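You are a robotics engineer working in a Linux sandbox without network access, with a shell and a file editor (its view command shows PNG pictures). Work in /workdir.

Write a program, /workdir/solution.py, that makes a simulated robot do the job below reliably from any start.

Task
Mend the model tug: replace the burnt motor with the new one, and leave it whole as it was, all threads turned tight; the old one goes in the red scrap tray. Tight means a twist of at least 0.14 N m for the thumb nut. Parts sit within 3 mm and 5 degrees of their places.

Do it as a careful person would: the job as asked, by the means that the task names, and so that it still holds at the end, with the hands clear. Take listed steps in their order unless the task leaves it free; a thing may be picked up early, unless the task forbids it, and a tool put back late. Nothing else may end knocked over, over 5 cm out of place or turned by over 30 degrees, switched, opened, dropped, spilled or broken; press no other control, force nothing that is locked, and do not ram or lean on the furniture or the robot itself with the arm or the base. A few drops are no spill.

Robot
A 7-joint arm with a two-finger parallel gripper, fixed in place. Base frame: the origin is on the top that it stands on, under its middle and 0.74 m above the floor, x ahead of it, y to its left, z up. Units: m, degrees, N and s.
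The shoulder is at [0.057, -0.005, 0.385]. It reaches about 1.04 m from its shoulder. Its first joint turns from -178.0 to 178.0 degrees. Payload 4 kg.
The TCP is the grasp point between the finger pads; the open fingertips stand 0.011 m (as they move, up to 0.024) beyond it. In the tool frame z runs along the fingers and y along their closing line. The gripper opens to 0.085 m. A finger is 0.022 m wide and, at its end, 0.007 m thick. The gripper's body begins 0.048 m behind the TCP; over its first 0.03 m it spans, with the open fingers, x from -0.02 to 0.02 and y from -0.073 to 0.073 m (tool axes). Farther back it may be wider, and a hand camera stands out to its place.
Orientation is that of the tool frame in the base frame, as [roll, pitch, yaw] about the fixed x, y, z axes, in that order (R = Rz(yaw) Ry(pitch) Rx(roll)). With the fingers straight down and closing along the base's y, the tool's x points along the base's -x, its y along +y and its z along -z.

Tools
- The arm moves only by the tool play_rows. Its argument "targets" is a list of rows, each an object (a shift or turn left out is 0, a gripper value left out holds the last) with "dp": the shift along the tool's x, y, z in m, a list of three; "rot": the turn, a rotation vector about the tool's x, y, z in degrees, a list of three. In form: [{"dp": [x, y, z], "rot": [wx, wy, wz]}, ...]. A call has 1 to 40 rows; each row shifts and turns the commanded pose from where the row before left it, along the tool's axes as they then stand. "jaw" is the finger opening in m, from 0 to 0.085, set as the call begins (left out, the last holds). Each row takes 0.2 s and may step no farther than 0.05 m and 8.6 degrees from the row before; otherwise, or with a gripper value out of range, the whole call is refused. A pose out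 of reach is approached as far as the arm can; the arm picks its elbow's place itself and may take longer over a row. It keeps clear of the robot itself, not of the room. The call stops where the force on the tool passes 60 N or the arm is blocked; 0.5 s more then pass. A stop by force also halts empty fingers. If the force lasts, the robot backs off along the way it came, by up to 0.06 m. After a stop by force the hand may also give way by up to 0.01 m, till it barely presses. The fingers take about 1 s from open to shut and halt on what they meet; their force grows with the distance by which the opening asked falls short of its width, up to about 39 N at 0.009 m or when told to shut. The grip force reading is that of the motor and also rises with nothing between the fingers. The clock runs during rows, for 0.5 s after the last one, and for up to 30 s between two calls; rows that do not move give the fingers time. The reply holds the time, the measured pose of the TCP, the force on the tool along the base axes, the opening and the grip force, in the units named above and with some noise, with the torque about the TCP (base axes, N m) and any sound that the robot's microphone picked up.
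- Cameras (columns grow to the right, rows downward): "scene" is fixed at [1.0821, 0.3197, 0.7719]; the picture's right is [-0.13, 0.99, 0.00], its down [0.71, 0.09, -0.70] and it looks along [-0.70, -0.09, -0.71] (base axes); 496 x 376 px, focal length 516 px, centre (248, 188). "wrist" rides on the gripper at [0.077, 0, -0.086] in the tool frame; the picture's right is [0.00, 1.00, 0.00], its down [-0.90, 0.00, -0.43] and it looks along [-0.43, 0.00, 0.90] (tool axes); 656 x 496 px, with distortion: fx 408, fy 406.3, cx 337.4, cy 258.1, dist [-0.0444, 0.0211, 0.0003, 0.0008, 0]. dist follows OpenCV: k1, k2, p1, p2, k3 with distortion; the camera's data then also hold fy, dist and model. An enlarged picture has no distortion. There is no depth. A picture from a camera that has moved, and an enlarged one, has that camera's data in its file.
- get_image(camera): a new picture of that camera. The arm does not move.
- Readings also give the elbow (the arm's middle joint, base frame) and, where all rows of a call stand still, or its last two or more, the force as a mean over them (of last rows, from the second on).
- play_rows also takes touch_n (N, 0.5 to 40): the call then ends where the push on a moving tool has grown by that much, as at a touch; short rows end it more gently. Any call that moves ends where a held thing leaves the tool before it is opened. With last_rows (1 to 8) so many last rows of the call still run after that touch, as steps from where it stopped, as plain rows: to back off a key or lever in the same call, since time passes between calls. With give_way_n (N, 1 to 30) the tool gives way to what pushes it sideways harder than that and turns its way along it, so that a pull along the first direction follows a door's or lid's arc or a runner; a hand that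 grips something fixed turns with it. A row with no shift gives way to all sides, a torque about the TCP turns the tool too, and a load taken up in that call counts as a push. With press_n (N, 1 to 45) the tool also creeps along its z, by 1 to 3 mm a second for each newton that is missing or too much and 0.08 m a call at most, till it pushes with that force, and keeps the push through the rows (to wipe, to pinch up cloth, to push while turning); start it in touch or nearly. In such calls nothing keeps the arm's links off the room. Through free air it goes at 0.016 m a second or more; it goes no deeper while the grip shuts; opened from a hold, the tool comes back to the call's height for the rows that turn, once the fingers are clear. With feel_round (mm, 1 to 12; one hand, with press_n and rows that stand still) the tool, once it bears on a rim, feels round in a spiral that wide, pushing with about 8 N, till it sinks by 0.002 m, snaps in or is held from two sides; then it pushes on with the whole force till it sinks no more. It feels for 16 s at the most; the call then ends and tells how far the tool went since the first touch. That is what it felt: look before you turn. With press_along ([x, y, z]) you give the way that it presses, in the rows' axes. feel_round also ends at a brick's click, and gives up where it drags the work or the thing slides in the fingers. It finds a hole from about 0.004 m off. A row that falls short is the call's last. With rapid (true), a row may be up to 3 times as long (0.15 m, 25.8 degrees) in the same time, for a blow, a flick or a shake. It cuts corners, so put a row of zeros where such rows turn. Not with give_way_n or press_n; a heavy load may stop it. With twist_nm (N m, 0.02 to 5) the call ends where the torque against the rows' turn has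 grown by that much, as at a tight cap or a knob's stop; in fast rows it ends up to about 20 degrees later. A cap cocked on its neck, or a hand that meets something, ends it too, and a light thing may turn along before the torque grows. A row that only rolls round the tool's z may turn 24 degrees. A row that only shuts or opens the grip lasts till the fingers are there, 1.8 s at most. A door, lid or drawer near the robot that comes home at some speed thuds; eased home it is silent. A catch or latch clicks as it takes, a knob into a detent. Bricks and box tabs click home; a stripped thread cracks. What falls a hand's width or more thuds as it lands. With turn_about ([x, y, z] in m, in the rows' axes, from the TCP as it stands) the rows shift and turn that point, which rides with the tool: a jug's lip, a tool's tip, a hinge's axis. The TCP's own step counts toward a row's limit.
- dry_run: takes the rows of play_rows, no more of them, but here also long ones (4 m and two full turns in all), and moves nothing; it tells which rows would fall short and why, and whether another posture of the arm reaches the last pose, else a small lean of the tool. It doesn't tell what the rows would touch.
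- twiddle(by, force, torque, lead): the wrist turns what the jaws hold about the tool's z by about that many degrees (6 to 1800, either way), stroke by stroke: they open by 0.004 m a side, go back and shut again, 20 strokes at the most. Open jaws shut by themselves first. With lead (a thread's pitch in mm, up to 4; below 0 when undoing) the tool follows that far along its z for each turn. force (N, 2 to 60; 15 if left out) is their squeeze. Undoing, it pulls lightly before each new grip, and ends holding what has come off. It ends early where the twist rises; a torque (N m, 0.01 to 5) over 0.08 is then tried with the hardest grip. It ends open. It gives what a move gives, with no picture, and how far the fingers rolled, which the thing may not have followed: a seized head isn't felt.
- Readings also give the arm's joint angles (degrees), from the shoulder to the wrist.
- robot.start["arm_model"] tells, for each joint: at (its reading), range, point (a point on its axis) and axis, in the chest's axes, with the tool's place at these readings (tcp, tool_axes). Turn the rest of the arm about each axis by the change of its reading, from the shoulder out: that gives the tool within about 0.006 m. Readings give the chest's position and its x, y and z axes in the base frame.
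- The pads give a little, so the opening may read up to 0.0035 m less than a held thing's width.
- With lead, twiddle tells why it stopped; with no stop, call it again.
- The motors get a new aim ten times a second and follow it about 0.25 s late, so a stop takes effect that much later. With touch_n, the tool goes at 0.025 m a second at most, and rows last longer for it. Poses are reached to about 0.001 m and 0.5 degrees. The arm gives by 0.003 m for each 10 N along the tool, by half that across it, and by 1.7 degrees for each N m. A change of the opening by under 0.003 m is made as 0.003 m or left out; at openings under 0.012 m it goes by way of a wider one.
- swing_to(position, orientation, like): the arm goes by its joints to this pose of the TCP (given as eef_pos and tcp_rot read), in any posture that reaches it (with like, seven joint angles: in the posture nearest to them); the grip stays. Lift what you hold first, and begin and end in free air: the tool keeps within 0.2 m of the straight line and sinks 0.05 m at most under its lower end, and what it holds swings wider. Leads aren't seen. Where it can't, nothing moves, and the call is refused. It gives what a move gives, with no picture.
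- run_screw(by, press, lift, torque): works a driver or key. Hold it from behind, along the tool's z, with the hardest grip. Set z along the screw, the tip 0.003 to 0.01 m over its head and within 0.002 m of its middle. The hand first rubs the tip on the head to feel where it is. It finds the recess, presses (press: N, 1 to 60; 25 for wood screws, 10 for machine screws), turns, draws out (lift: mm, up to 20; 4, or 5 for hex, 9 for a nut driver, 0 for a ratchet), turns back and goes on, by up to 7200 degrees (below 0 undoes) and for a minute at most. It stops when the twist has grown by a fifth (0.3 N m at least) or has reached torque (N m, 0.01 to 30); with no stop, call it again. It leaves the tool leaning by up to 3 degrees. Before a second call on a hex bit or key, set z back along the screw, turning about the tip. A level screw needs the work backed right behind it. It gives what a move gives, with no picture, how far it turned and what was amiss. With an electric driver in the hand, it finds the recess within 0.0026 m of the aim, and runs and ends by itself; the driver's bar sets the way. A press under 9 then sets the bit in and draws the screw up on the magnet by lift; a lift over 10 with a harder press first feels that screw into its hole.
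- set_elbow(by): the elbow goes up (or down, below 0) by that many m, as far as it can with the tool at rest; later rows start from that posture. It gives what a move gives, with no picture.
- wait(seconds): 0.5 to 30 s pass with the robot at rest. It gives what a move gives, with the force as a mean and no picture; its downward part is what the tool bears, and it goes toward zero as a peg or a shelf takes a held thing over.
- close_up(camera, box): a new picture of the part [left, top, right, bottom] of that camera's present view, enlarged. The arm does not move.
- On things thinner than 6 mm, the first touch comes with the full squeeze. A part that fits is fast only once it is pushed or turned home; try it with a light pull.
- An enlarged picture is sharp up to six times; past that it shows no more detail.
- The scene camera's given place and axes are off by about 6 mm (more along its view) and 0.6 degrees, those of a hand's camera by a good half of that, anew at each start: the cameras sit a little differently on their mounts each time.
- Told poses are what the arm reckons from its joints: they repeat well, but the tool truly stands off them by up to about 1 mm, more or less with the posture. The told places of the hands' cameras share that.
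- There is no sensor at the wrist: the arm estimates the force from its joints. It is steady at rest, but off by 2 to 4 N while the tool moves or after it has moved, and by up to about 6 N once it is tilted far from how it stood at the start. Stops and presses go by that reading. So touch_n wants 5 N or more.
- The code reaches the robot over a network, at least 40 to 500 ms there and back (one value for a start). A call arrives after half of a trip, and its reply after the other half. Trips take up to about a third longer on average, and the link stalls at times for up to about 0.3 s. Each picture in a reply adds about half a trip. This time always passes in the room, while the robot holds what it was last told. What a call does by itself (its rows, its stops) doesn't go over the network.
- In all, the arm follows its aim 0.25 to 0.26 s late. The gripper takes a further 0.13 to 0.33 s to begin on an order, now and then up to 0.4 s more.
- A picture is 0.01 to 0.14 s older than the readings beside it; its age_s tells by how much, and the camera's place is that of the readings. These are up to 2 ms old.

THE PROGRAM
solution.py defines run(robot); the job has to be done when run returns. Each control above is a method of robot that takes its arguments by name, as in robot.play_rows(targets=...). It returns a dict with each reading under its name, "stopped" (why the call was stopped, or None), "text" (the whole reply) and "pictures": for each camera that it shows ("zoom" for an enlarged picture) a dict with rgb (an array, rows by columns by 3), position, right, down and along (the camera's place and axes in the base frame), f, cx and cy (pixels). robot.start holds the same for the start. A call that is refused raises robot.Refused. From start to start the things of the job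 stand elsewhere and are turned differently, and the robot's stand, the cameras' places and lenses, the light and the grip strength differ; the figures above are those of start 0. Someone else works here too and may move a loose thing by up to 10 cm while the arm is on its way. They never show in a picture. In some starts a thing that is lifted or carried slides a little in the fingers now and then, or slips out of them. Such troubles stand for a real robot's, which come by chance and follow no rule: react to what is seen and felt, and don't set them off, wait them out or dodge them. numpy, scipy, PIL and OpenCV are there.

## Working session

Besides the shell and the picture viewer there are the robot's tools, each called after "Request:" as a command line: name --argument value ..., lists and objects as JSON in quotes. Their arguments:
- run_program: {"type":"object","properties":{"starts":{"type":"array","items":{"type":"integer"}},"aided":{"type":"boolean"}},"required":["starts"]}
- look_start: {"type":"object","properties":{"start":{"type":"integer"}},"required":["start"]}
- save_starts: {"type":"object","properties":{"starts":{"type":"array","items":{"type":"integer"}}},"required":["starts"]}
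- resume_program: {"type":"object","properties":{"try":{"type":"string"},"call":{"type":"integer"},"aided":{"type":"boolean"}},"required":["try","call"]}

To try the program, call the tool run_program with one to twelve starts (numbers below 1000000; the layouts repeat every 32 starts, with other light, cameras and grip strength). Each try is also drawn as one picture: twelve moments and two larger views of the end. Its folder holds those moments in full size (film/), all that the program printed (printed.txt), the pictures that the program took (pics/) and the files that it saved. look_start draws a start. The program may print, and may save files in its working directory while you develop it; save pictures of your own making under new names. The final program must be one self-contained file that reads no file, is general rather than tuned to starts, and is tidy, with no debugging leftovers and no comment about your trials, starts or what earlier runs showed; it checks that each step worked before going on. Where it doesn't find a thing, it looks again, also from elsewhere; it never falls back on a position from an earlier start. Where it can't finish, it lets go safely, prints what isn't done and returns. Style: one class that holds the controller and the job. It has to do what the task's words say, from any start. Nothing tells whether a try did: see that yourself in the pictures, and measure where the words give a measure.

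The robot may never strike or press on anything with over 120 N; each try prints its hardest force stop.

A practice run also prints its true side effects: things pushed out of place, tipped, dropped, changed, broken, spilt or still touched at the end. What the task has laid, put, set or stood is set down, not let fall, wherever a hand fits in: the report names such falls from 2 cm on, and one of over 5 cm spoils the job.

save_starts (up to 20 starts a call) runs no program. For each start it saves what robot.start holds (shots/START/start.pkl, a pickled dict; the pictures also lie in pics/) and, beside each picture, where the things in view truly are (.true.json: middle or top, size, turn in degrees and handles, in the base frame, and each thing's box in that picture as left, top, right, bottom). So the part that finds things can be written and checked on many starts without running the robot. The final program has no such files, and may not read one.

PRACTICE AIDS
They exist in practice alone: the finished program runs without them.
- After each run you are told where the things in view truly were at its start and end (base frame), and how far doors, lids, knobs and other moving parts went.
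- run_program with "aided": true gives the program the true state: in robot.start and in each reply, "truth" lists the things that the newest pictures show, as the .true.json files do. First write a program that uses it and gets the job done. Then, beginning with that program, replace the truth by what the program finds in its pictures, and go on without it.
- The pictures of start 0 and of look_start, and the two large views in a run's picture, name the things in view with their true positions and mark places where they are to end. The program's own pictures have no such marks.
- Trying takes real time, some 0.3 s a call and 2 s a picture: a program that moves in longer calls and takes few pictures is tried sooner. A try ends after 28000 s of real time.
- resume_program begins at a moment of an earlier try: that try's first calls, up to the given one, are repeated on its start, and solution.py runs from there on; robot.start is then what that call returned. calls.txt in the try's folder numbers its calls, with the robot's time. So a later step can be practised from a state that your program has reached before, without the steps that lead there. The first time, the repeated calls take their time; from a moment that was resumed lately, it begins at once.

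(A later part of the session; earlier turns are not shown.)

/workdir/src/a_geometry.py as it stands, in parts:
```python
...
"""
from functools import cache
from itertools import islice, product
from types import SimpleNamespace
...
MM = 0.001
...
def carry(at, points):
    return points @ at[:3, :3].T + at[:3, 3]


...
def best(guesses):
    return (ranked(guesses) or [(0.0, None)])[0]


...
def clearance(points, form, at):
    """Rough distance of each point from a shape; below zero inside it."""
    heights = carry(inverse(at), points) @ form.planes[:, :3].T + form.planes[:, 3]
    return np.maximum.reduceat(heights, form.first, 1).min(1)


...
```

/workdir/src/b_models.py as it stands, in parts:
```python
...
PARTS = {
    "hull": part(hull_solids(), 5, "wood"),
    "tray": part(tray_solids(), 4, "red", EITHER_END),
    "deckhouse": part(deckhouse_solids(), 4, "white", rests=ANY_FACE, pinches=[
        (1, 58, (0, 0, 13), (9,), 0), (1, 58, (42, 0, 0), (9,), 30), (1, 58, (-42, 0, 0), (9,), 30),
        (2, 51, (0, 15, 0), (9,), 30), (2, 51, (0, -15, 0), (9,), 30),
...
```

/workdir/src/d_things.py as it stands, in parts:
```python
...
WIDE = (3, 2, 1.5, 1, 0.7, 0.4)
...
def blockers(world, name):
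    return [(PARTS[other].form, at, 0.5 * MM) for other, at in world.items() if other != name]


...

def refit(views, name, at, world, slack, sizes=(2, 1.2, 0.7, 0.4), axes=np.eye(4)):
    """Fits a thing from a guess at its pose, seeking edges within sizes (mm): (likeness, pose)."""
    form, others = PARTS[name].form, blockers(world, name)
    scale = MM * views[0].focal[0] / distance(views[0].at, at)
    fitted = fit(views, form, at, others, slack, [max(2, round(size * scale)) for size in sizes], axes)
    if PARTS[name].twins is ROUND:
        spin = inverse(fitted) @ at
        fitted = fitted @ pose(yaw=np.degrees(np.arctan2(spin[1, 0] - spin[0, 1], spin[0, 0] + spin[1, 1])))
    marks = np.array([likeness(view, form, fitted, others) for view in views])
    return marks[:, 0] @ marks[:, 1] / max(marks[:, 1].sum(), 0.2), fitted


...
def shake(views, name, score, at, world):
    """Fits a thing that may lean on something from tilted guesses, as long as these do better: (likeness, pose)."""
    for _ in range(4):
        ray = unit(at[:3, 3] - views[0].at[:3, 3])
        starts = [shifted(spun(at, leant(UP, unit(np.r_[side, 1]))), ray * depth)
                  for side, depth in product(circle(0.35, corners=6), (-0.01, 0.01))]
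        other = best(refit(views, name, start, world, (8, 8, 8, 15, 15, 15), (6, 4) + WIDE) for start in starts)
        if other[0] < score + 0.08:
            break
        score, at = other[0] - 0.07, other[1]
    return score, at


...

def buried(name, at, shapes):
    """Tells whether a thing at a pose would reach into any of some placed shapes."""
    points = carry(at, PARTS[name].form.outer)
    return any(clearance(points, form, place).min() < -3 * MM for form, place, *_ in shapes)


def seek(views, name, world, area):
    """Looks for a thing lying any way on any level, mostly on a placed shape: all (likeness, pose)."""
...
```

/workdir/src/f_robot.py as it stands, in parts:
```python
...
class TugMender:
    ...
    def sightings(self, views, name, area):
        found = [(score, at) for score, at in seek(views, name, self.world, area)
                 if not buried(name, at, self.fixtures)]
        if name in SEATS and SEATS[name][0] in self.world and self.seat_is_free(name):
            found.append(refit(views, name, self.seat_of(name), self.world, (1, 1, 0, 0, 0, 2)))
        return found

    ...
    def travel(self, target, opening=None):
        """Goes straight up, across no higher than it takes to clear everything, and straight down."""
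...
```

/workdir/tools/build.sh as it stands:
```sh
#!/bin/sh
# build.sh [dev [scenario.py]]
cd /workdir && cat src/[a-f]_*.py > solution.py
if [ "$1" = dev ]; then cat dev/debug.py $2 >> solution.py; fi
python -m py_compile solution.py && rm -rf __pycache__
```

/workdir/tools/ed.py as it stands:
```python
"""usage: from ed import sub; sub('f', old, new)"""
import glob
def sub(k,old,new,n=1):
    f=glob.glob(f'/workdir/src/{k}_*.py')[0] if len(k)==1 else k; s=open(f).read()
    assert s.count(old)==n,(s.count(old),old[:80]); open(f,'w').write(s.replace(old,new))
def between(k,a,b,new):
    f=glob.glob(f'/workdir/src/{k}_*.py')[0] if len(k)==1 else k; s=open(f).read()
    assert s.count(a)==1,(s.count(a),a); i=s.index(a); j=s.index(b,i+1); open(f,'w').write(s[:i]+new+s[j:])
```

```bash
cd /workdir && sed -n 330,760p src/f*.py
```

```text
            self.relocate(name, at)
        self.take_up(name)
        if self.lift(UP * 0.015 if way is UP else hover, 14):
            self.lower(tool, (14,), way=way)
            self.let_go(opening)
            self.move([shifted(tool, hover)])
            raise InterruptedError(f"the {name} does not come up")
        self.shunned.pop()

    def put(self, name, parent, place):
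        """Lines the held thing up, sets it down by feel, lets go and sees where it stands."""
        seated = parent == SEATS[name][0] and distance(place, SEATS[name][1]) < 0.01
        stations = np.multiply(STATIONS[name] if seated else (25,), MM)

        def tool(height):
            return raised(self.placed(parent, place), height) @ inverse(self.load[name])

        self.travel(tool(stations[0]))
        for height in stations:
            if self.lower(tool(height), (8, 8)) > 2 * MM:
                raise InterruptedError(f"the {name} met something on its way in")
            view = self.look()
            if parent and in_sight(view, parent, self.things()) > 0.2:
                self.follow(parent, view)
            if not self.follow_load(view) and seated:
                raise InterruptedError(f"the {name} can't be made out between the fingers")
            self.align(tool(height), 3 if seated else 1)
        floor = height_range(name, self.placed(parent, place))[0]
        drop = max(0.0, floor - lowest_tip(tool(0), self.width))
        short = self.lower(tool(drop), (8, 20) if seated else (7, 7), 0.004)
        if short > (1.8 if seated else 5) * MM:
            self.bare &= np.linalg.norm(carry(self.board, CELLS) - tool(0)[:3, 3], axis=-1) > 0.05
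            raise InterruptedError(f"the {name} stops {short / MM:.0f} mm short of its place")
        access = self.access(name, self.placed(parent, place), self.grip(), drop + MM)
        self.let_go(access[0] if access else self.width + 0.008)
        self.relocate(name, self.placed(parent, place))
        self.move([raised(self.aim, self.headroom(name, self.aim, self.width))])
        view = self.look()
        if parent:
            self.follow(parent, view)
        for other in self.group(name):
            self.follow(other, view)

    def drag(self, name):
        """Draws a thing that can't be gripped into the open, under the shut fingertips."""
        tool, shift = self.plan_drag(name)
        self.set_jaw(0.0)
        self.travel(raised(tool, RETREAT))
        self.relocate(name, shifted(self.world[name], shift))
        self.lose(name)
        if self.lower(tool, (8, 8), 0.004) < 3 * MM:
            self.move([raised(self.aim, -2 * MM)])
            self.move([shifted(self.aim, shift)], 0.004)
        self.move([raised(self.aim, RETREAT)])

    def plan_drag(self, name):
        """Where to press on a thing, and the shift along its level that gives it the most room."""
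        form, at, others = PARTS[name].form, self.world[name], self.obstacles(name)
        shapes = [(PARTS[other].form, place) for other, place in others.items()] + self.fixtures + self.keep_out
        level = height_range(name, at)[0] - MM

        def room(shift):
            return min(gap(form, shifted(at, shift + UP * 0.05), *placed, 0.04) for placed in shapes)

        shifts = [length * pose(yaw=yaw)[:3, 0] for length, yaw in product((0.035, 0.07), range(0, 360, 20))]
        shifts = [shift for shift in shifts if room(shift) > room(0) and borne(others, name, at[:3, 3] + shift, level, MM)
                  and all(self.fits(name, shifted(at, shift * share)) for share in (0.25, 0.5, 0.75, 1))]
        shifts.sort(key=lambda shift: 0.2 * abs(carry(inverse(self.board), at[:3, 3] + shift)[1]) - room(shift))
        for shift, tool in product(shifts[:6], presses_for(name, at)):
            path = [shifted(tool, shift * k / 4 + UP * rise) for k in range(5) for rise in (0, 0.03, RETREAT)]
            if self.has_room([(hand_shapes(0)[1], each) for each in path], others, 2 * MM) and self.reaches([tool]):
                return tool, shift
        raise RuntimeError(f"there is no way to move the {name}")

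    def headroom(self, name, tool, width):
        """How far a tool has to rise for its fingers to be well above a thing."""
        top = max(height_range(other, self.world[other])[1] for other in self.group(name))
        return max(0.035, top + 0.015 - lowest_tip(tool, width))

    def take_up(self, name):
        self.load = {other: inverse(self.tool) @ self.world.pop(other) for other in self.group(name)}
        self.held, self.width = name, self.opening

    def let_go(self, opening):
        self.world, self.held, self.load = self.things(), None, {}
        self.set_jaw(min(opening, 0.085))

    # ------------------------------------------------------------ the nuts

    def over_nut(self, name, height, yaw):
        """The tool's pose for turning a nut that stands so high on its stud.

        The light hull creeps along with the fingers, so they aim a little towards where it first stood.
        """
        x, y, z = self.seat_of(name)[:3, 3]
        back = np.clip((self.board @ SEATS[name][1])[:2, 3] - (x, y), -0.4 * MM, 0.4 * MM)
        return pose(*back + (x, y), z + height - 2 * MM + tip_reach(NUT_WIDTH), roll=180, yaw=yaw)

    def see_nut(self, name):
        """Measures the hull anew, and how far up its stud a nut stands."""
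        view = self.look()
        self.follow("hull", view)
        score, at = best(refit([view], name, raised(self.seat_of(name), z * MM), self.world, (0.2, 0.2, 2, 0, 0, 0))
                         for z in (0, 2, 4, 6))
        if score < SURE:
            self.lose(name)
            raise InterruptedError(f"the {name} is not on its stud")
        self.world[name] = at
        return at[2, 3] - self.seat_of(name)[2, 3]

    def straddle_nut(self, name):
        """Brings the open fingers down round a nut; returns how far up its stud it stands."""
        yaw = bearing(self.seat_of(name)[:3, 3] - SHOULDER) + np.clip(self.roll_now(), -120, 120)
        self.travel(self.over_nut(name, 0.035, yaw), NUT_OPENING)
        height = self.see_nut(name)
        self.align(self.over_nut(name, 0.035, yaw), 1)
        if self.lower(self.over_nut(name, height, yaw), (10, 10)) > 2 * MM:
            raise InterruptedError(f"the fingers met something beside the {name}")
        return height

    def grip_nut(self, name, height, joint, press):
        """Winds the open hand to an angle of the last joint, shuts it on a nut and bears down with press (N).

        Returns the nut's height, as reckoned from the turns so far unless the picture tells otherwise.
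        """
        self.roll(self.joint - joint)
        seen = self.see_nut(name)
        height = np.clip(height, seen - 0.7 * MM, seen + 0.7 * MM)
        self.align(self.over_nut(name, height, twist(self.aim)), 2)
        self.set_jaw(0.0)
        if abs(self.opening - NUT_WIDTH) > 2.5 * MM:
            self.set_jaw(NUT_OPENING)
            raise InterruptedError(f"the fingers did not close on the {name}")
        if press:
            self.move([raised(self.aim, -0.3 * MM * press)])
        return height

    def release_nut(self, press):
        if press:
            self.move([raised(self.aim, 0.3 * MM * press)], jaw=NUT_OPENING)
        self.set_jaw(NUT_OPENING)

    def unscrew(self, name):
        """Turns a nut off its stud and ends holding it."""
        self.straddle_nut(name)
        height = 0.0
        for _ in range(14):
            press = 10 if height < 0.5 * MM else 0
            height = self.grip_nut(name, height, -STROKE / 2, press) + STROKE / 360 * PITCH
            self.roll(-STROKE, PITCH)
            self.world[name] = raised(self.seat_of(name), min(height, THREAD))
            if height > THREAD + 0.1 * MM:
                start = self.tool
                self.take_up(name)
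                if not self.lift(UP * 0.008, 7):
                    return
                self.lower(start, (10,))
                self.let_go(NUT_OPENING)
            self.release_nut(press)
        raise RuntimeError(f"the {name} does not come off")

    def screw_on(self, name):
        """Sets a nut on its stud and runs it down till it is nearly home."""
        self.bring(name, "seat")
        height = self.straddle_nut(name)
        height = THREAD if height > THREAD - MM else height
        for _ in range(11):
            if height < 0.5 * MM:
                return
            height = self.grip_nut(name, height, STROKE / 2, 5)
            angle = np.clip(45 * ((height - 0.2 * MM) / PITCH * 8 // 1), 0, STROKE)
            self.roll(angle, PITCH)
            height -= angle / 360 * PITCH
            self.release_nut(5)
        self.bring(name, "aside")
        raise InterruptedError(f"the {name} does not take the thread")

    def tighten_nuts(self):
        """Tightens the nuts by turns till one is found tight already, since the clamp rocks on the motor."""
        for visit, name in enumerate(["aft nut", "fore nut"] * 4):
            if self.tighten(name) < 90 and visit > 1:
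                return
        raise RuntimeError("the nuts don't stay tight")

    def tighten(self, name):
        """Turns a nut in small steps till its corners prise the fingers apart; returns the angle.

        Against the full grip that takes some 0.3 N m, once the fingers lie on the nut's narrowest width.
        """
        height = self.straddle_nut(name)
        for stroke in range(4):
            self.grip_nut(name, height, STROKE / 2, 10)
            openings = [self.opening]
            for angle in range(13, STROKE, 13):
                self.roll(13, PITCH)
                openings.append(self.opening)
                low = np.flatnonzero(np.less(openings, min(openings) + 0.2 * MM))[-1]
                bedded = max(openings[:low + 1]) - openings[low] > 0.6 * MM
                if self.opening - openings[low] > (0.6 if bedded else 1.2) * MM:
                    self.release_nut(10)
                    return stroke * STROKE + angle
            self.release_nut(10)
        raise RuntimeError(f"the {name} turns without getting tight")

    # ------------------------------------------------------------ knowing where things are

    def things(self):
        return self.world | {name: self.tool @ at for name, at in self.load.items()}

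    def riders(self, name):
        """The things that move along with the hull or the deckhouse."""
        things = self.things()
        if name == "hull":
            aboard = {other: (inverse(things[name]) @ at)[:3, 3] for other, at in self.world.items()}
            return [other for other, (x, y, z) in aboard.items() if abs(x) < 0.14 and abs(y) < 0.05 and z > 0.06]
        return [other for other, (parent, seat) in SEATS.items()
                if parent == name and other in things and distance(things[other], things[name] @ seat) < 0.008]

    def group(self, name):
        """A thing and its riders, with their poses in its frame."""
        things = self.things()
        return {other: inverse(things[name]) @ things[other] for other in [name] + self.riders(name)}

    def relocate(self, name, at):
        self.world.update({other: at @ place for other, place in self.group(name).items()})

    def lose(self, name):
        group = self.group(name)
        self.missing[name] = (self.world[name], group)
        for other in group:
            del self.world[other]

    def look(self, camera="wrist"):
        view = develop(self.note(self.robot.get_image(camera=camera))["pictures"][camera], self.tool)
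        if camera == "wrist":
            view.at = view.told @ self.mount
            view.screens = [(hand_shapes(round(self.opening / MM))[0], self.tool, 1.5 * MM), (ROBOT_STAND, np.eye(4), 0)]
        return view

    def look_at(self, point, away, joint):
        """A view of a point from about so far away, with the last joint near an angle."""
        yaw = bearing(point - SHOULDER)
        tools = np.array([pose(*point, 0, tilt, yaw) @ pose(roll=180, yaw=joint + more) @ pose(z=-away - back)
                          for tilt, more, back in product(range(-30, 51, 10), range(-180, 180, 30), (0, 0.04, 0.08))])
        shapes = blockers(self.world, None) + [(ROBOT_STAND, np.eye(4), 0.015)]
        blind = [any(hidden(point[None], carry(tool, HAND_CAMERA), *placed)[0] for placed in shapes) for tool in tools]
        costs = (strain(tools, 55) + 0.4 * abs(wrap(last_joint(tools) - joint)) + 80 * np.array(blind)
                 + 500 * np.linalg.norm(tools[:, :3, 3] - point, axis=1))
        for index in np.argsort(costs)[:40]:
            if self.has_room([(hand_shapes(85)[1], tools[index])], self.world, 0.015) and self.reaches([tools[index]]):
                self.travel(tools[index], 0.085)
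                break
        return self.look()

    def follow(self, name, view):
        """Measures anew a thing that should be about where it was."""
        score, at = track(view, name, self.world[name], self.things())
        if score < SURE:
            self.lose(name)
            raise InterruptedError(f"the {name} is not where it was")
        self.relocate(name, at)

    def follow_load(self, view):
        score, at = track_held(view, self.held, self.tool @ self.load[self.held], self.things())
        if score > SURE - 0.05:
            self.load = {other: inverse(self.tool) @ at @ place for other, place in self.group(self.held).items()}
        return score > SURE - 0.05

    def find_missing(self):
        for _ in range(12):
            if not self.missing:
                return
            self.locate(next(iter(self.missing)))
        raise RuntimeError("things keep going astray")

    def locate(self, name):
        """Seeks a thing where it last was, then farther and farther off, and makes sure of it from two sides."""
        last, group = self.missing[name]
        size = np.linalg.norm(PARTS[name].form.high)
        for joint in (0, 130, -130):
            unseen, mistakes = self.hiding_places(last), []
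            while len(unseen):
                view = self.look_at(unseen[0], 0.2, joint)
                shapes = [(form, at, 0.008) for form, at, _ in blockers(self.world, name) + view.screens]
                unseen = unseen[1:][~unblocked(view, unseen[1:], shapes, 60)]
                score, guess = best(found for found in self.sightings([view], name, (BOARD, self.board))
                                    if all(distance(found[1], wrong) > 0.015 for wrong in mistakes))
                if score < SURE - 0.05:
                    continue
                mistakes.append(guess)
                views = [self.look_at(guess[:3, 3], 0.06 + size, joint + turn) for turn in (50, -50)]
                area = PARTS[name].form, guess
                score, at = best(self.sightings(views, name, area) + self.sightings(views[::-1], name, area))
                if score > SURE + 0.05:
                    del self.missing[name]
                    self.world.update({other: at @ place for other, place in (group | {name: np.eye(4)}).items()})
                    return self.review(views, name)
        raise RuntimeError(f"the {name} is nowhere to be seen")

    def hiding_places(self, last):
        """Free points on and round the board, beginning with the one where a thing last was."""
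        points = carry(self.board, SEARCH_GRID)
        for placed in [(ROBOT_STAND, np.eye(4))] + [(PARTS[name].form, at) for name, at in self.world.items()]:
            points = points[clearance(points, *placed) > 0.008]
        first = at_height(last, np.clip(last[2, 3], 0.02, 0.08))[:3, 3]
        return np.r_[[first], points[np.argsort(np.linalg.norm(points - first, axis=1))]]

    def sightings(self, views, name, area):
        found = [(score, at) for score, at in seek(views, name, self.world, area)
                 if not buried(name, at, self.fixtures)]
        if name in SEATS and SEATS[name][0] in self.world and self.seat_is_free(name):
            found.append(refit(views, name, self.seat_of(name), self.world, (1, 1, 0, 0, 0, 2)))
        return found

    def seat_is_free(self, name):
        return all(distance(at, self.seat_of(name)) > 0.004 for at in self.world.values())

    def review(self, views, found):
        """Checks the other things that some views should show."""
        for name in list(self.world):
            if name in self.world and name != found:
                view = max(views, key=lambda view: in_sight(view, name, self.world))
                if in_sight(view, name, self.world) > 0.5:
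                    score, at = track(view, name, self.world[name], self.world)
                    if score < SURE - 0.05:
                        self.lose(name)
                    elif distance(at, self.world[name]) > 2 * MM:
                        self.relocate(name, at)

    # ------------------------------------------------------------ moving

    def note(self, reply):
        if "eef_pos" in reply:
            self.reply = reply
            self.tool = pose(*reply["eef_pos"], *reply["tcp_rot"])
            self.opening, self.joint = reply["opening"], reply["joint angles"][6]
        return reply

    def play(self, rows, end, **options):
        """Plays rows that lead to a pose; tells whether a touch or twist that was watched for ended them."""
        for first in range(0, len(rows), 40):
            reply = self.note(self.robot.play_rows(targets=rows[first:first + 40], **options))
            stop, short = reply["stopped"], any(key.startswith("out of reach") for key in reply)
            if stop or short:
                break
        astray = distance(self.tool, end) > 0.008 or turn_between(self.tool, end) > 5
        if astray and not (stop or short):
            self.note(self.robot.swing_to(position=reply["eef_pos"], orientation=reply["tcp_rot"],
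                                          like=reply["joint angles"]))
        self.aim = self.tool if stop or short or astray else end
        if self.held and (self.opening < self.width - 0.004 or "left the tool" in (stop or "")):
            name = self.held
            self.let_go(self.width + 0.016)
            self.lose(name)
            self.note(self.robot.wait(seconds=1.5))
            raise InterruptedError(f"the {name} slipped out of the fingers")
        if stop and options.keys() & {"touch_n", "twist_nm"}:
            return True
        if stop or astray:
            raise InterruptedError(stop or "the arm did not get there")
        return False

    def move(self, path, step=0.035, **options):
        return self.play(rows_along(self.aim, path, step, 8.0), path[-1], **options)

    def roll_now(self):
        """The tool's roll as last_joint reckons it, on the side to which the last joint is wound."""
        return self.joint + wrap(last_joint(self.tool) - self.joint)

    def roll(self, angle, pitch=0.0, **options):
        """Turns the tool about its axis, following a thread of this pitch."""
        count, sink = int(abs(angle) / 24) + 1, pitch * angle / 360
        return self.play([{"dp": [0, 0, float(sink / count)], "rot": [0, 0, float(angle / count)]}] * count,
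                         self.aim @ pose(z=sink, yaw=angle), **options)

    def set_jaw(self, opening):
        self.play([{}], self.aim, jaw=float(opening))

    def travel(self, target, opening=None):
        """Goes straight up, across no higher than it takes to clear everything, and straight down."""
        turn = abs(last_joint(target) - self.joint) + turn_between(self.aim, target) / 4
        way = between(self.aim, target, self.joint, int(max(distance(self.aim, target) / 0.03, turn / 15)) + 1)
        shapes = [(hand_shapes(round((opening or self.opening) / MM))[1], np.eye(4))]
        shapes += [(PARTS[name].form, at) for name, at in self.load.items()]
        level = max(self.aim[2, 3], target[2, 3], 0.2 * bool(self.missing))
        for tool in way:
            while level < 0.36 and not self.has_room([(form, at_height(tool, level) @ at) for form, at in shapes],
                                                     self.world, 0.012):
                level += 0.005
        if level > self.aim[2, 3] + MM:
            self.move([at_height(self.aim, level)])
        for stage in np.array_split(way, min(len(way), 1 + int(lean(inverse(self.aim) @ target) / 25))):
            self.move([at_height(tool, level) for tool in stage], **({"jaw": float(opening)} if opening else {}))
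            if lean(self.aim) < 155 or self.reply["elbow"][2] < 0.5:
                self.note(self.robot.set_elbow(by=0.3))
        if level > target[2, 3] + MM:
            self.move([target])
        if opening and abs(self.opening - opening) > 0.003:
            self.set_jaw(opening)

    def align(self, target, times=3):
        """Steers by the measured pose till the tool stands at a target close by."""
        for _ in range(times):
            miss = target[:3, 3] - self.tool[:3, 3]
            if np.linalg.norm(miss * (1, 1, 0.5)) < 0.4 * MM and turn_between(target, self.tool) < 0.4:
                return
            self.move([self.aim @ inverse(self.tool) @ target], 0.01)

    def lower(self, target, forces, beyond=0.0, way=UP):
        """Sinks by feel as deep as a target, or a little beyond, pushing with each force in turn.

        It goes against the way out; returns how far is left.
        """
        def left():
            return (self.tool - target)[:3, 3] @ way

        for force in forces:
            end = shifted(self.aim, -way * (left() + beyond))
            if left() < 1.2 * MM or not self.move([end], 0.003 if beyond else 0.005, touch_n=force):
                break
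        return left()

    def lift(self, shift, force):
        """Draws the held thing out; tells whether it is held back."""
        return self.move([shifted(self.aim, shift)], 0.003, touch_n=force)


def run(robot):
    TugMender(robot).run()
```

```bash
cd /workdir && cat dev/debug.py dev/sc_toss.py dev/sc_drop.py
```

```text
# ======== DEV ONLY ========
import pickle, time, traceback, warnings; warnings.filterwarnings("ignore", "Gimbal")
np.set_printoptions(precision=1, suppress=True, linewidth=200)
_F = open('detail.txt', 'w'); _LOG = []; _S = {}
def det(*a): print('%6.1f' % _S['m'].reply['t'], *a, file=_F, flush=True)
def _rel(at):
    m = _S['m']; b = np.eye(4) if m.board is None else m.board
    if at is None: return None
    d = inverse(b) @ at
    return '(%.1f %.1f %.1f|%.1f %.1f %.1f)' % (*d[:3, 3] * 1000, *Rotation.from_matrix(d[:3, :3]).as_euler('xyz', degrees=True))
def _fmt(x):
    if isinstance(x, np.ndarray) and x.shape == (4, 4): return _rel(x)
    if isinstance(x, SimpleNamespace): return 'grip w%.0f c%.0f' % (x.width * 1000, getattr(x, 'cost', 0)) if hasattr(x, 'width') else '#%d' % x.n if hasattr(x, 'n') else '.'
    if isinstance(x, (float, np.floating)): return '%.4g' % x
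    if isinstance(x, (tuple, list)): return '[' + ' '.join(str(_fmt(y)) for y in x[:4]) + ']'
    if isinstance(x, dict): return ''
    return x
_NAMES = {'tug deckhouse': ('deckhouse', (0, 0, -0.0045)), 'thumb nut': ('nut', (0, 0, 0)), 'blue motor clamp': ('clamp', (0, 0, 0)), 'new motor': ('new motor', (0.0055, 0, 0)), 'burnt motor': ('burnt motor', (0.0055, 0, 0)), 'tug hull': ('hull', (0, 0, -0.062))}
def _wrap(owner, name, extra=None):
    f = owner[name] if isinstance(owner, dict) else getattr(owner, name)
    def g(*a, **k):
        t = time.process_time(); b = a if isinstance(owner, dict) else a[1:]
        if name == 'track' and _S.get('in'): return f(*a, **k)
        _S['in'] = name == 'seek'
        try: r = f(*a, **k); _S['in'] = False
        except BaseException as e:
            det(name, *map(_fmt, b), '!!', repr(e)[:150]); raise
        t = time.process_time() - t
        det(name, *map(_fmt, b), '->', _fmt(sorted(r, key=lambda g: -g[0])[:3] if name == 'seek' else r), extra(_S['m']) if extra else '', 'cpu%.0f' % t if t > 1.5 else ''); return r
    if isinstance(owner, dict): owner[name] = g
    else: setattr(owner, name, g)
_look = TugMender.look
def _look2(m, camera='wrist'):
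    r = m.note(m.robot.get_image(camera=camera)); real = m.robot
    m.robot = SimpleNamespace(get_image=lambda camera: r)
    try: v = _look(m, camera)
    finally: m.robot = real
    p = dict(r['pictures'][camera]); p['rgb'] = cv2.imencode('.png', p['rgb'])[1]; v.n = len(_LOG)
    _LOG.append(dict(tag='%.0f' % m.reply['t'], pic=p, p=m.tool[:3, 3], R=m.tool[:3, :3], o=m.opening, truth=r.get('truth'), things=m.things(), mount=m.mount, board=m.board, held=m.held))
    return v
TugMender.look = _look2
_note = TugMender.note
def _note2(m, r):
    _S['m'] = m; _note(m, r)
    if r.get('sound'): det('SOUND', r['sound'])
    if r.get('stopped') and 'as much as was asked' not in r['stopped']: det('STOP', r['stopped'][:120])
    if 'out of reach, approached as far as the arm can' in r: det('SHORT', r['out of reach, approached as far as the arm can'])
    return r
TugMender.note = _note2
_play = TugMender.play
def _play2(m, rows, end, **o):
    j = m.reply['joint angles']
    try: return _play(m, rows, end, **o)
    except InterruptedError as e:
        if 'get there' in str(e): det('ASTRAY', _rel(m.tool), 'wanted', _rel(end), 'rows', len(rows), j, m.reply['joint angles'], m.reply['text'][:300].replace('\n', ' '))
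        raise
TugMender.play = _play2
_roll = TugMender.roll
def _roll2(m, angle, *a, **k):
    r = _roll(m, angle, *a, **k)
    if angle == 13: _S.setdefault('seq', []).append('%.1f:%.2f' % (m.opening * 1000, m.reply['moment'][2]))
    return r
TugMender.roll = _roll2
for n in ('track', 'track_held', 'seek', 'find_tug', 'calibrate'): _wrap(globals(), n)
for n in ('plan', 'pick', 'put', 'see_nut', 'unscrew', 'locate', 'bring', 'lift', 'take_up', 'drag', 'plan_drag'): _wrap(TugMender, n)
_wrap(TugMender, 'lower', lambda m: str(m.reply['wrist_force']))
_wrap(TugMender, 'tighten', lambda m: ' '.join(_S.pop('seq', [])))
_wrap(TugMender, 'travel', lambda m: 'j7 %.0f pred %.0f' % (m.joint, last_joint(m.tool)))
_reach = TugMender.reaches
def _reach2(m, tools):
    r = _reach(m, tools)
    if not r: det('unreachable', _fmt(tools))
    return r
TugMender.reaches = _reach2
def run(robot):
    m = TugMender(robot)
    try: (scenario(m) if 'scenario' in globals() else m.run())
    except Exception: traceback.print_exc(limit=-4)
    finally: pickle.dump(_LOG, open('log.pkl', 'wb')); print('t', m.reply['t'], 'pics', len(_LOG))
def scenario(m):
    """lets parts fall at random over the hull, several times, and recovers them"""
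    rng=np.random.default_rng(int(abs(sum(m.robot.start['joint angles']))*10)+int(m.robot.start['pictures']['scene']['rgb'].sum()%1000)+SEED)
    def toss(name,x,y,z):
        mv=m.plan(name,'aside'); m.pick(name,mv[0])
        goal=turned(m.things()[name],rng.uniform(-25,25)); goal[:3,3]=carry(m.board,np.array([x,y,z]))
        m.travel(goal@inverse(m.load[name])); det('DROP',name,_rel(m.things()[name]))
        m.let_go(m.width+0.012); m.lose(name); m.robot.wait(seconds=1.5); m.find_missing()
        print(name,_rel(m.world[name]),end=' '); t=m.reply['t']
        m.bring(name,'aside'); print('ok %.0fs'%(m.reply['t']-t))
    u=rng.uniform; side=lambda:rng.choice([-1,1])
    m.insist(m.survey,4); m.move_deckhouse('aside'); m.bring('fore nut','aside')
    try:
        for k in range(3): toss('fore nut',u(-.1,.1),side()*u(0.01,.06),.135)
    except RuntimeError as e: print('FAIL',e); m.missing.clear()
    if m.held: return m.stand_clear()
    m.bring('aft nut','aside'); m.bring('clamp','aside')
    try:
        for k in range(2): toss('clamp',u(-.1,.1),side()*u(.045,.09),.135)
    except RuntimeError as e: print('FAIL',e)
    m.stand_clear()
SEED=0
def scenario(m):
    """opens the jaws in mid-carry on a few legs, to test the recovery"""
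    rng=np.random.default_rng(int(abs(sum(m.robot.start['joint angles']))*10)+int(m.robot.start['pictures']['scene']['rgb'].sum()%1000)+SEED)
    todo=[LEGS[i] for i in rng.permutation(len(LEGS))[:COUNT]]; print('drops',todo)
    state={}; put=m.put; move=m.move
    def put2(name,parent,place):
        seated=parent==SEATS[name][0] and distance(place,SEATS[name][1])<0.01
        leg=(name,'in' if seated else 'out')
        if leg in todo: todo.remove(leg); state['armed']=rng.uniform(0.05,0.95)
        return put(name,parent,place)
    def move2(path,step=0.035,**o):
        if 'armed' in state and m.held and len(path)>1:
            k=int(state.pop('armed')*len(path))
            if k: move(path[:k],step)
            det('DROP',m.held,_rel(m.things()[m.held])); w=m.width
            move(path[k:k+2],step,jaw=min(0.085,w+0.012)); m.robot.wait(seconds=0.5); m.set_jaw(0.0)
        return move(path,step,**o)
    m.put,m.move=put2,move2
    m.run()
SEED=0; COUNT=3
LEGS=[('fore nut','out'),('aft nut','out'),('clamp','out'),('burnt motor','out'),('new motor','in'),('clamp','in'),('fore nut','in'),('aft nut','in'),('deckhouse','out'),('deckhouse','in')]
```

```bash
cd /workdir
PYTHONPATH=tools python - <<'E'
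from ed import *
sub('f','''                score, at = best(self.sightings(views, name, area) + self.sightings(views[::-1], name, area))
''','''                score, at = best(self.sightings(views, name, area) + self.sightings(views[::-1], name, area))
                if at is not None and PARTS[name].pinches:
                    score, at = shake(views, name, score, at, self.world)
''')
sub('f','''                self.travel(tools[index], 0.085)
                break
''','''                with suppress(InterruptedError):
                    self.travel(tools[index], 0.085)
                break
''')
sub('a','from functools import cache\n','from contextlib import suppress\nfrom functools import cache\n')
E
cat dev/mock.py; cat dev/t_drops.py
```

```text
exec(open('/workdir/dev/base.py').read())
def layout(s):
    T=json.load(open(glob.glob(f'/workdir/shots/{s}/pics/*scene.true.json')[0])); T=T if isinstance(T,list) else T.get('things',T)
    return truths({t['name']:t for t in T if 'centre' in t})
def mender(s):
    st=geo.start(s); R=SimpleNamespace(start=st,Refused=KeyError); m=TugMender(R); tr=layout(s)
    H=at_height(tr['deckhouse'],0); m.board=H; m.world={'hull':H}
    for n,(p,seat) in SEATS.items():
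        if n!='new motor': m.world[n]=m.world[p]@seat
    m.world['tray']=H@pose(.235,.05); m.world['new motor']=tr.get('new motor',H@pose(-.2,-.09,.02,yaw=50))
    m.fixtures+=[(BOARD,H),(TABLE,H)]; m.keep_out=[(LEAFLET,H)]
    m.bare=(abs(CELLS[...,0])<.37)&(CELLS[...,1]>-.205)&(CELLS[...,1]<.145)&~((abs(CELLS[...,0])<.13)&(abs(CELLS[...,1])<.06))
    m.reaches=lambda t:True; m.aim=m.tool=H@pose(z=.2,roll=180); m.joint=last_joint(m.tool)
    return m
def rel(m,at):
    d=inverse(m.board)@at; return '(%.0f %.0f %.0f|%.0f)'%(*d[:3,3]*1000,lean(d))
def bring(m,name,where,out):
    for k in range(6):
        if m.is_at(name,where): return True
        t=time.time(); mv=m.plan(name,where)
        if not mv:
            try: tool,sh=m.plan_drag(name)
            except RuntimeError: out.append('STUCK %.0fs'%(time.time()-t)); return False
            m.relocate(name,shifted(m.world[name],sh)); out.append('drag>%s t%.0f %.0fs'%(rel(m,m.world[name]),180-lean(tool),time.time()-t)); continue
        g,parent,place=mv; a=m.world[name]@g.at; P=m.placed(parent,place); b=P@g.at
        out.append('%s>%s w%.0f c%.0f t%.0f/%.0f j%.0f/%.0f%s'%(name[:5],rel(m,P) if not parent else parent,g.width*1000,g.cost,180-lean(a),180-lean(b),last_joint(a),last_joint(b),' %.0fs'%(time.time()-t) if time.time()-t>1.5 else ''))
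        m.relocate(name,P)
    out.append('LOOP'); return False
JOB=[('deckhouse','aside'),('fore nut','aside'),('aft nut','aside'),('clamp','aside'),('burnt motor','tray'),('new motor','seat'),('clamp','seat'),('fore nut','seat'),('aft nut','seat'),('deckhouse','seat')]
if __name__=='__main__' and len(sys.argv)>1: exec(sys.argv[1])
"""t_drops.py name seed count : plan the recovery from random lying poses"""
import sys; A=sys.argv[1:]; sys.argv=sys.argv[:1]
exec(open('/workdir/dev/mock.py').read())
name,seed,count=A[0],int(A[1]),int(A[2]); rng=np.random.default_rng(seed); ok=0; T=[]
for k in range(count):
    s=int(rng.integers(32)); m=mender(s); out=[]
    upto={'fore nut':7,'clamp':6,'new motor':5,'burnt motor':4,'deckhouse':0,'funnel':1,'wheelhouse':1}[name]
    for n,w in JOB[:upto]: bring(m,n,w,out)
    out=[]; th=PARTS[name]
    while True:
        rest=th.rests[rng.integers(min(len(th.rests),2 if name=='clamp' else 9))]; x,y=rng.uniform(-.17,.17),rng.normal(0,.075)
        level=MAT_TOP if abs(y)>0.04 or name in('clamp','deckhouse') else DECK_TOP
        at=resting(th.form,m.board@pose(x,y,yaw=rng.uniform(0,360))@rest,level)
        if -.19<y<.14 and m.has_room([(th.form,raised(at,0.6*MM))],m.obstacles(name),0.0002) and borne(m.obstacles(name),name,at[:3,3],level,0.002): break
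    m.relocate(name,at); t=time.time()
    r=bring(m,name,'tray' if name=='burnt motor' else 'seat',out); ok+=r; T.append(time.time()-t)
    if not r or len(out)>int(A[3]) or T[-1]>25: print(s,rel(m,at),'yaw %.0f'%bearing((inverse(m.board)@at)[:3,1]),' | '.join(out),flush=True)
print(name,ok,'of',count,'time',np.percentile(T,[50,90,100]))
```

```bash
cd /workdir && PYTHONPATH=tools python - <<'E'
from ed import *
sub('d','''        other = best(refit(views, name, start, world, (8, 8, 8, 15, 15, 15), (6, 4) + WIDE) for start in starts)
''','''        fits = [refit(views, name, start, world, (8, 8, 8, 15, 15, 15), (6, 4) + WIDE) for start in starts]
        other = best(found for found in fits if not buried(name, found[1], blockers(world, name)))
''')
b='''def buried(name, at, shapes):
    """Tells whether a thing at a pose would reach into any of some placed shapes."""
    points = carry(at, PARTS[name].form.outer)
    return any(clearance(points, form, place).min() < -3 * MM for form, place, *_ in shapes)


'''
sub('d',b,'')
sub('d','def refit(views',b+'def refit(views')
E
tools/build.sh && cat dev/base.py | head -30 && time python dev/mock.py "
for s in range(0,32,1):
    m=mender(s); out=[]; t=time.time()
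    ok=all(bring(m,n,w,out) for n,w in JOB)
    if not ok or len(out)!=10 or s<2: print(s,ok,len(out),'%.0fs'%(time.time()-t),' | '.join(out),flush=True)
"
```

```text
import sys, pickle, time, json, glob; sys.path.insert(0,'/workdir/dev')
import geo
for f in sorted(glob.glob('/workdir/src/[a-f]_*.py')): exec(compile(open(f).read(),f,'exec'))
np.set_printoptions(precision=2, suppress=True, linewidth=170)
NAMES={'tug hull':('hull',(0,0,-0.062)),'tug deckhouse':('deckhouse',(0,0,-0.0045)),'tug wheelhouse':('wheelhouse',(0,0,-0.0025)),'yellow funnel':('funnel',(0,0,0)),'thumb nut':('fore nut',(0,0,0)),"thumb nut'":('aft nut',(0,0,0)),'blue motor clamp':('clamp',(0,0,0)),'new motor':('new motor',(0.0055,0,0)),'burnt motor':('burnt motor',(0.0055,0,0)),'red scrap tray':('tray',(0,0,-0.021))}
def truths(tr):
    if not tr: return {}
    if isinstance(tr,list):
        d={}
        for t in tr: d[t['name']+"'"*(t['name'] in d)]=t
        tr=d
    return {m:pose(*tr[n]['centre'],yaw=tr[n]['yaw'])@pose(*off) for n,(m,off) in NAMES.items() if n in tr and 'centre' in tr[n]}
def logview(l):
    v=mkview(l); v.at=v.told@l['mount']; v.things=l['things']; v.board=l['board']; v.held=l['held']; return v
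def mkview(l):
    T=np.eye(4); T[:3,:3]=l['R']; T[:3,3]=l['p']; v=develop(l['pic'],T)
    v.screens=[(hand_shapes(round(l['o']*1000))[0],T,0.0015),(ROBOT_STAND,np.eye(4),0)]; v.tag=l['tag']; v.truth=truths(l['truth']); v.o=l['o']
    return v
def draw(v,items,sc=2):
    im=cv2.resize(v.rgb[...,::-1].astype(np.uint8),None,fx=sc,fy=sc,interpolation=cv2.INTER_CUBIC)
    for form,at,others in items:
        i=seen_edges(v,form,at,others)
        for p in project(v,carry(at,form.rim[i])): cv2.circle(im,tuple(np.round(((p+0.5)*sc-0.5)*16).astype(int)),12,(255,0,255),-1,16,4)
    return im
def montage(ims,n):
    h=max(i.shape[0] for i in ims); w=max(i.shape[1] for i in ims); o=[np.pad(i,((0,h-i.shape[0]),(0,w-i.shape[1]),(0,0))) for i in ims]
    while len(o)%n: o.append(o[0]*0)
    cv2.imwrite('/workdir/view/a.png',np.vstack([np.hstack(o[i:i+n]) for i in range(0,len(o),n)]))
def err(a,b):
    d=inverse(b)@a; return np.r_[d[:3,3]*1000,Rotation.from_matrix(d[:3,:3]).as_rotvec(degrees=True)]
0 True 10 1s deckh>(0 -140 36|0) w58 c0 t0/0 j12/12 | fore >hull w21 c0 t0/0 j-5/-5 | aft n>hull w21 c0 t0/0 j-0/-0 | clamp>(-190 -100 14|0) w44 c0 t0/0 j12/6 | burnt>tray w24 c0 t0/0 j12/4 | new m>hull w24 c0 t0/0 j148/12 | clamp>hull w44 c0 t0/0 j6/12 | fore >hull w21 c0 t0/0 j-5/-5 | aft n>hull w21 c0 t0/0 j-0/-0 | deckh>hull w58 c0 t0/0 j12/12
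1 True 10 1s deckh>(0 -140 36|0) w58 c0 t0/0 j18/17 | fore >hull w21 c0 t0/0 j-0/-0 | aft n>hull w21 c0 t0/0 j6/6 | clamp>(-190 -110 14|0) w44 c0 t0/0 j18/-1 | burnt>tray w24 c0 t0/0 j18/8 | new m>hull w24 c0 t0/0 j-14/18 | clamp>hull w44 c0 t0/0 j-1/18 | fore >hull w21 c0 t0/0 j-0/-0 | aft n>hull w21 c0 t0/0 j6/6 | deckh>hull w58 c0 t0/0 j17/18
3 True 11 2s deckh>(0 -140 36|0) w58 c0 t0/0 j4/4 | fore >hull w21 c0 t0/0 j2/3 | aft n>hull w21 c0 t0/0 j6/4 | clamp>(-180 100 14|0) w44 c0 t0/0 j4/4 | burnt>tray w24 c0 t8/8 j4/-1 | new m>(-210 -110 20|0) w51 c20 t0/0 j-55/-5 2s | new m>hull w24 c0 t0/0 j-95/4 | clamp>hull w44 c0 t0/0 j4/4 | fore >hull w21 c0 t0/0 j3/2 | aft n>hull w21 c0 t0/0 j4/6 | deckh>hull w58 c0 t0/0 j4/4
10 True 11 3s deckh>(0 -140 36|0) w58 c0 t0/0 j12/12 | fore >hull w21 c0 t0/0 j-5/-5 | aft n>hull w21 c0 t0/0 j-0/-0 | clamp>(-190 -100 14|0) w44 c0 t0/0 j12/6 | burnt>tray w24 c0 t0/0 j12/4 | new m>(-80 110 20|0) w51 c20 t0/0 j74/89 2s | new m>hull w24 c0 t0/0 j-1/12 | clamp>hull w44 c0 t0/0 j6/12 | fore >hull w21 c0 t0/0 j-5/-5 | aft n>hull w21 c0 t0/0 j-0/-0 | deckh>hull w58 c0 t0/0 j12/12
27 True 11 2s deckh>(0 -140 36|0) w58 c0 t0/0 j9/9 | fore >hull w21 c0 t0/0 j-8/-7 | aft n>hull w21 c0 t0/0 j-3/-4 | clamp>(-190 -100 14|0) w44 c0 t0/0 j9/-0 | burnt>tray w24 c0 t8/8 j10/3 | new m>(-10 110 20|0) w51 c25 t0/0 j113/-93 | new m>hull w24 c0 t0/0 j-3/9 | clamp>hull w44 c0 t0/0 j-0/9 | fore >hull w21 c0 t0/0 j-7/-8 | aft n>hull w21 c0 t0/0 j-4/-3 | deckh>hull w58 c0 t0/0 j9/9
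29 True 11 2s deckh>(0 -140 36|0) w58 c0 t0/0 j9/9 | fore >hull w21 c0 t0/0 j-8/-7 | aft n>hull w21 c0 t0/0 j-3/-4 | clamp>(-190 -100 14|0) w44 c0 t0/0 j9/-0 | burnt>tray w24 c0 t8/8 j10/3 | new m>(-40 110 20|0) w51 c20 t0/0 j80/-93 | new m>hull w24 c0 t0/0 j-3/9 | clamp>hull w44 c0 t0/0 j-0/9 | fore >hull w21 c0 t0/0 j-7/-8 | aft n>hull w21 c0 t0/0 j-4/-3 | deckh>hull w58 c0 t0/0 j9/9
real	0m31.508s
user	0m41.357s
sys	0m0.212s
```

```bash
cd /workdir && tools/build.sh dev && cat dev/check.py
```

```text
"""check.py runs... : last true pose of the hidden parts relative to the hull (aided logs), hull drift"""
exec(open('/workdir/dev/base.py').read())
for r in sys.argv[1:]:
    L=pickle.load(open(f'{r}/log.pkl','rb')); last={}; h0=None; drift=[]; m0=None; m1=None
    for l in L:
        tr=truths(l['truth'])
        if 'new motor' in tr and tr['new motor'][2,3]<0.025 and not l['held']:
            if m0 is None: m0=tr['new motor']
            if m1 is None and distance(m0,tr['new motor'])>0.03: m1=tr['new motor']
        if 'hull' not in tr: continue
        if h0 is None: h0=tr['hull']
        drift.append((l['tag'],err(tr['hull'],h0)))
        for n,a in tr.items():
            if n in('new motor','clamp','deckhouse'): last[n]=err(a,tr['hull']@SEATS[n][1])
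            if 'nut' in n:
                k='fore nut' if (inverse(tr['hull'])@a)[0,3]>0 else 'aft nut'; last[k]=err(a,tr['hull']@SEATS[k][1])
    print(r[5:],' '.join(f"{n}{np.round(e[[0,1,2]+([5] if 'nut' not in n else [])],0).astype(int)}" for n,e in sorted(last.items())),'shove',None if m1 is None else (m0[:2,3],m1[:2,3]-m0[:2,3]))
    print('   drift',' '.join(f"{t}:{e[0]:.0f},{e[1]:.0f}" for t,e in drift[::8]+drift[-1:]))
```

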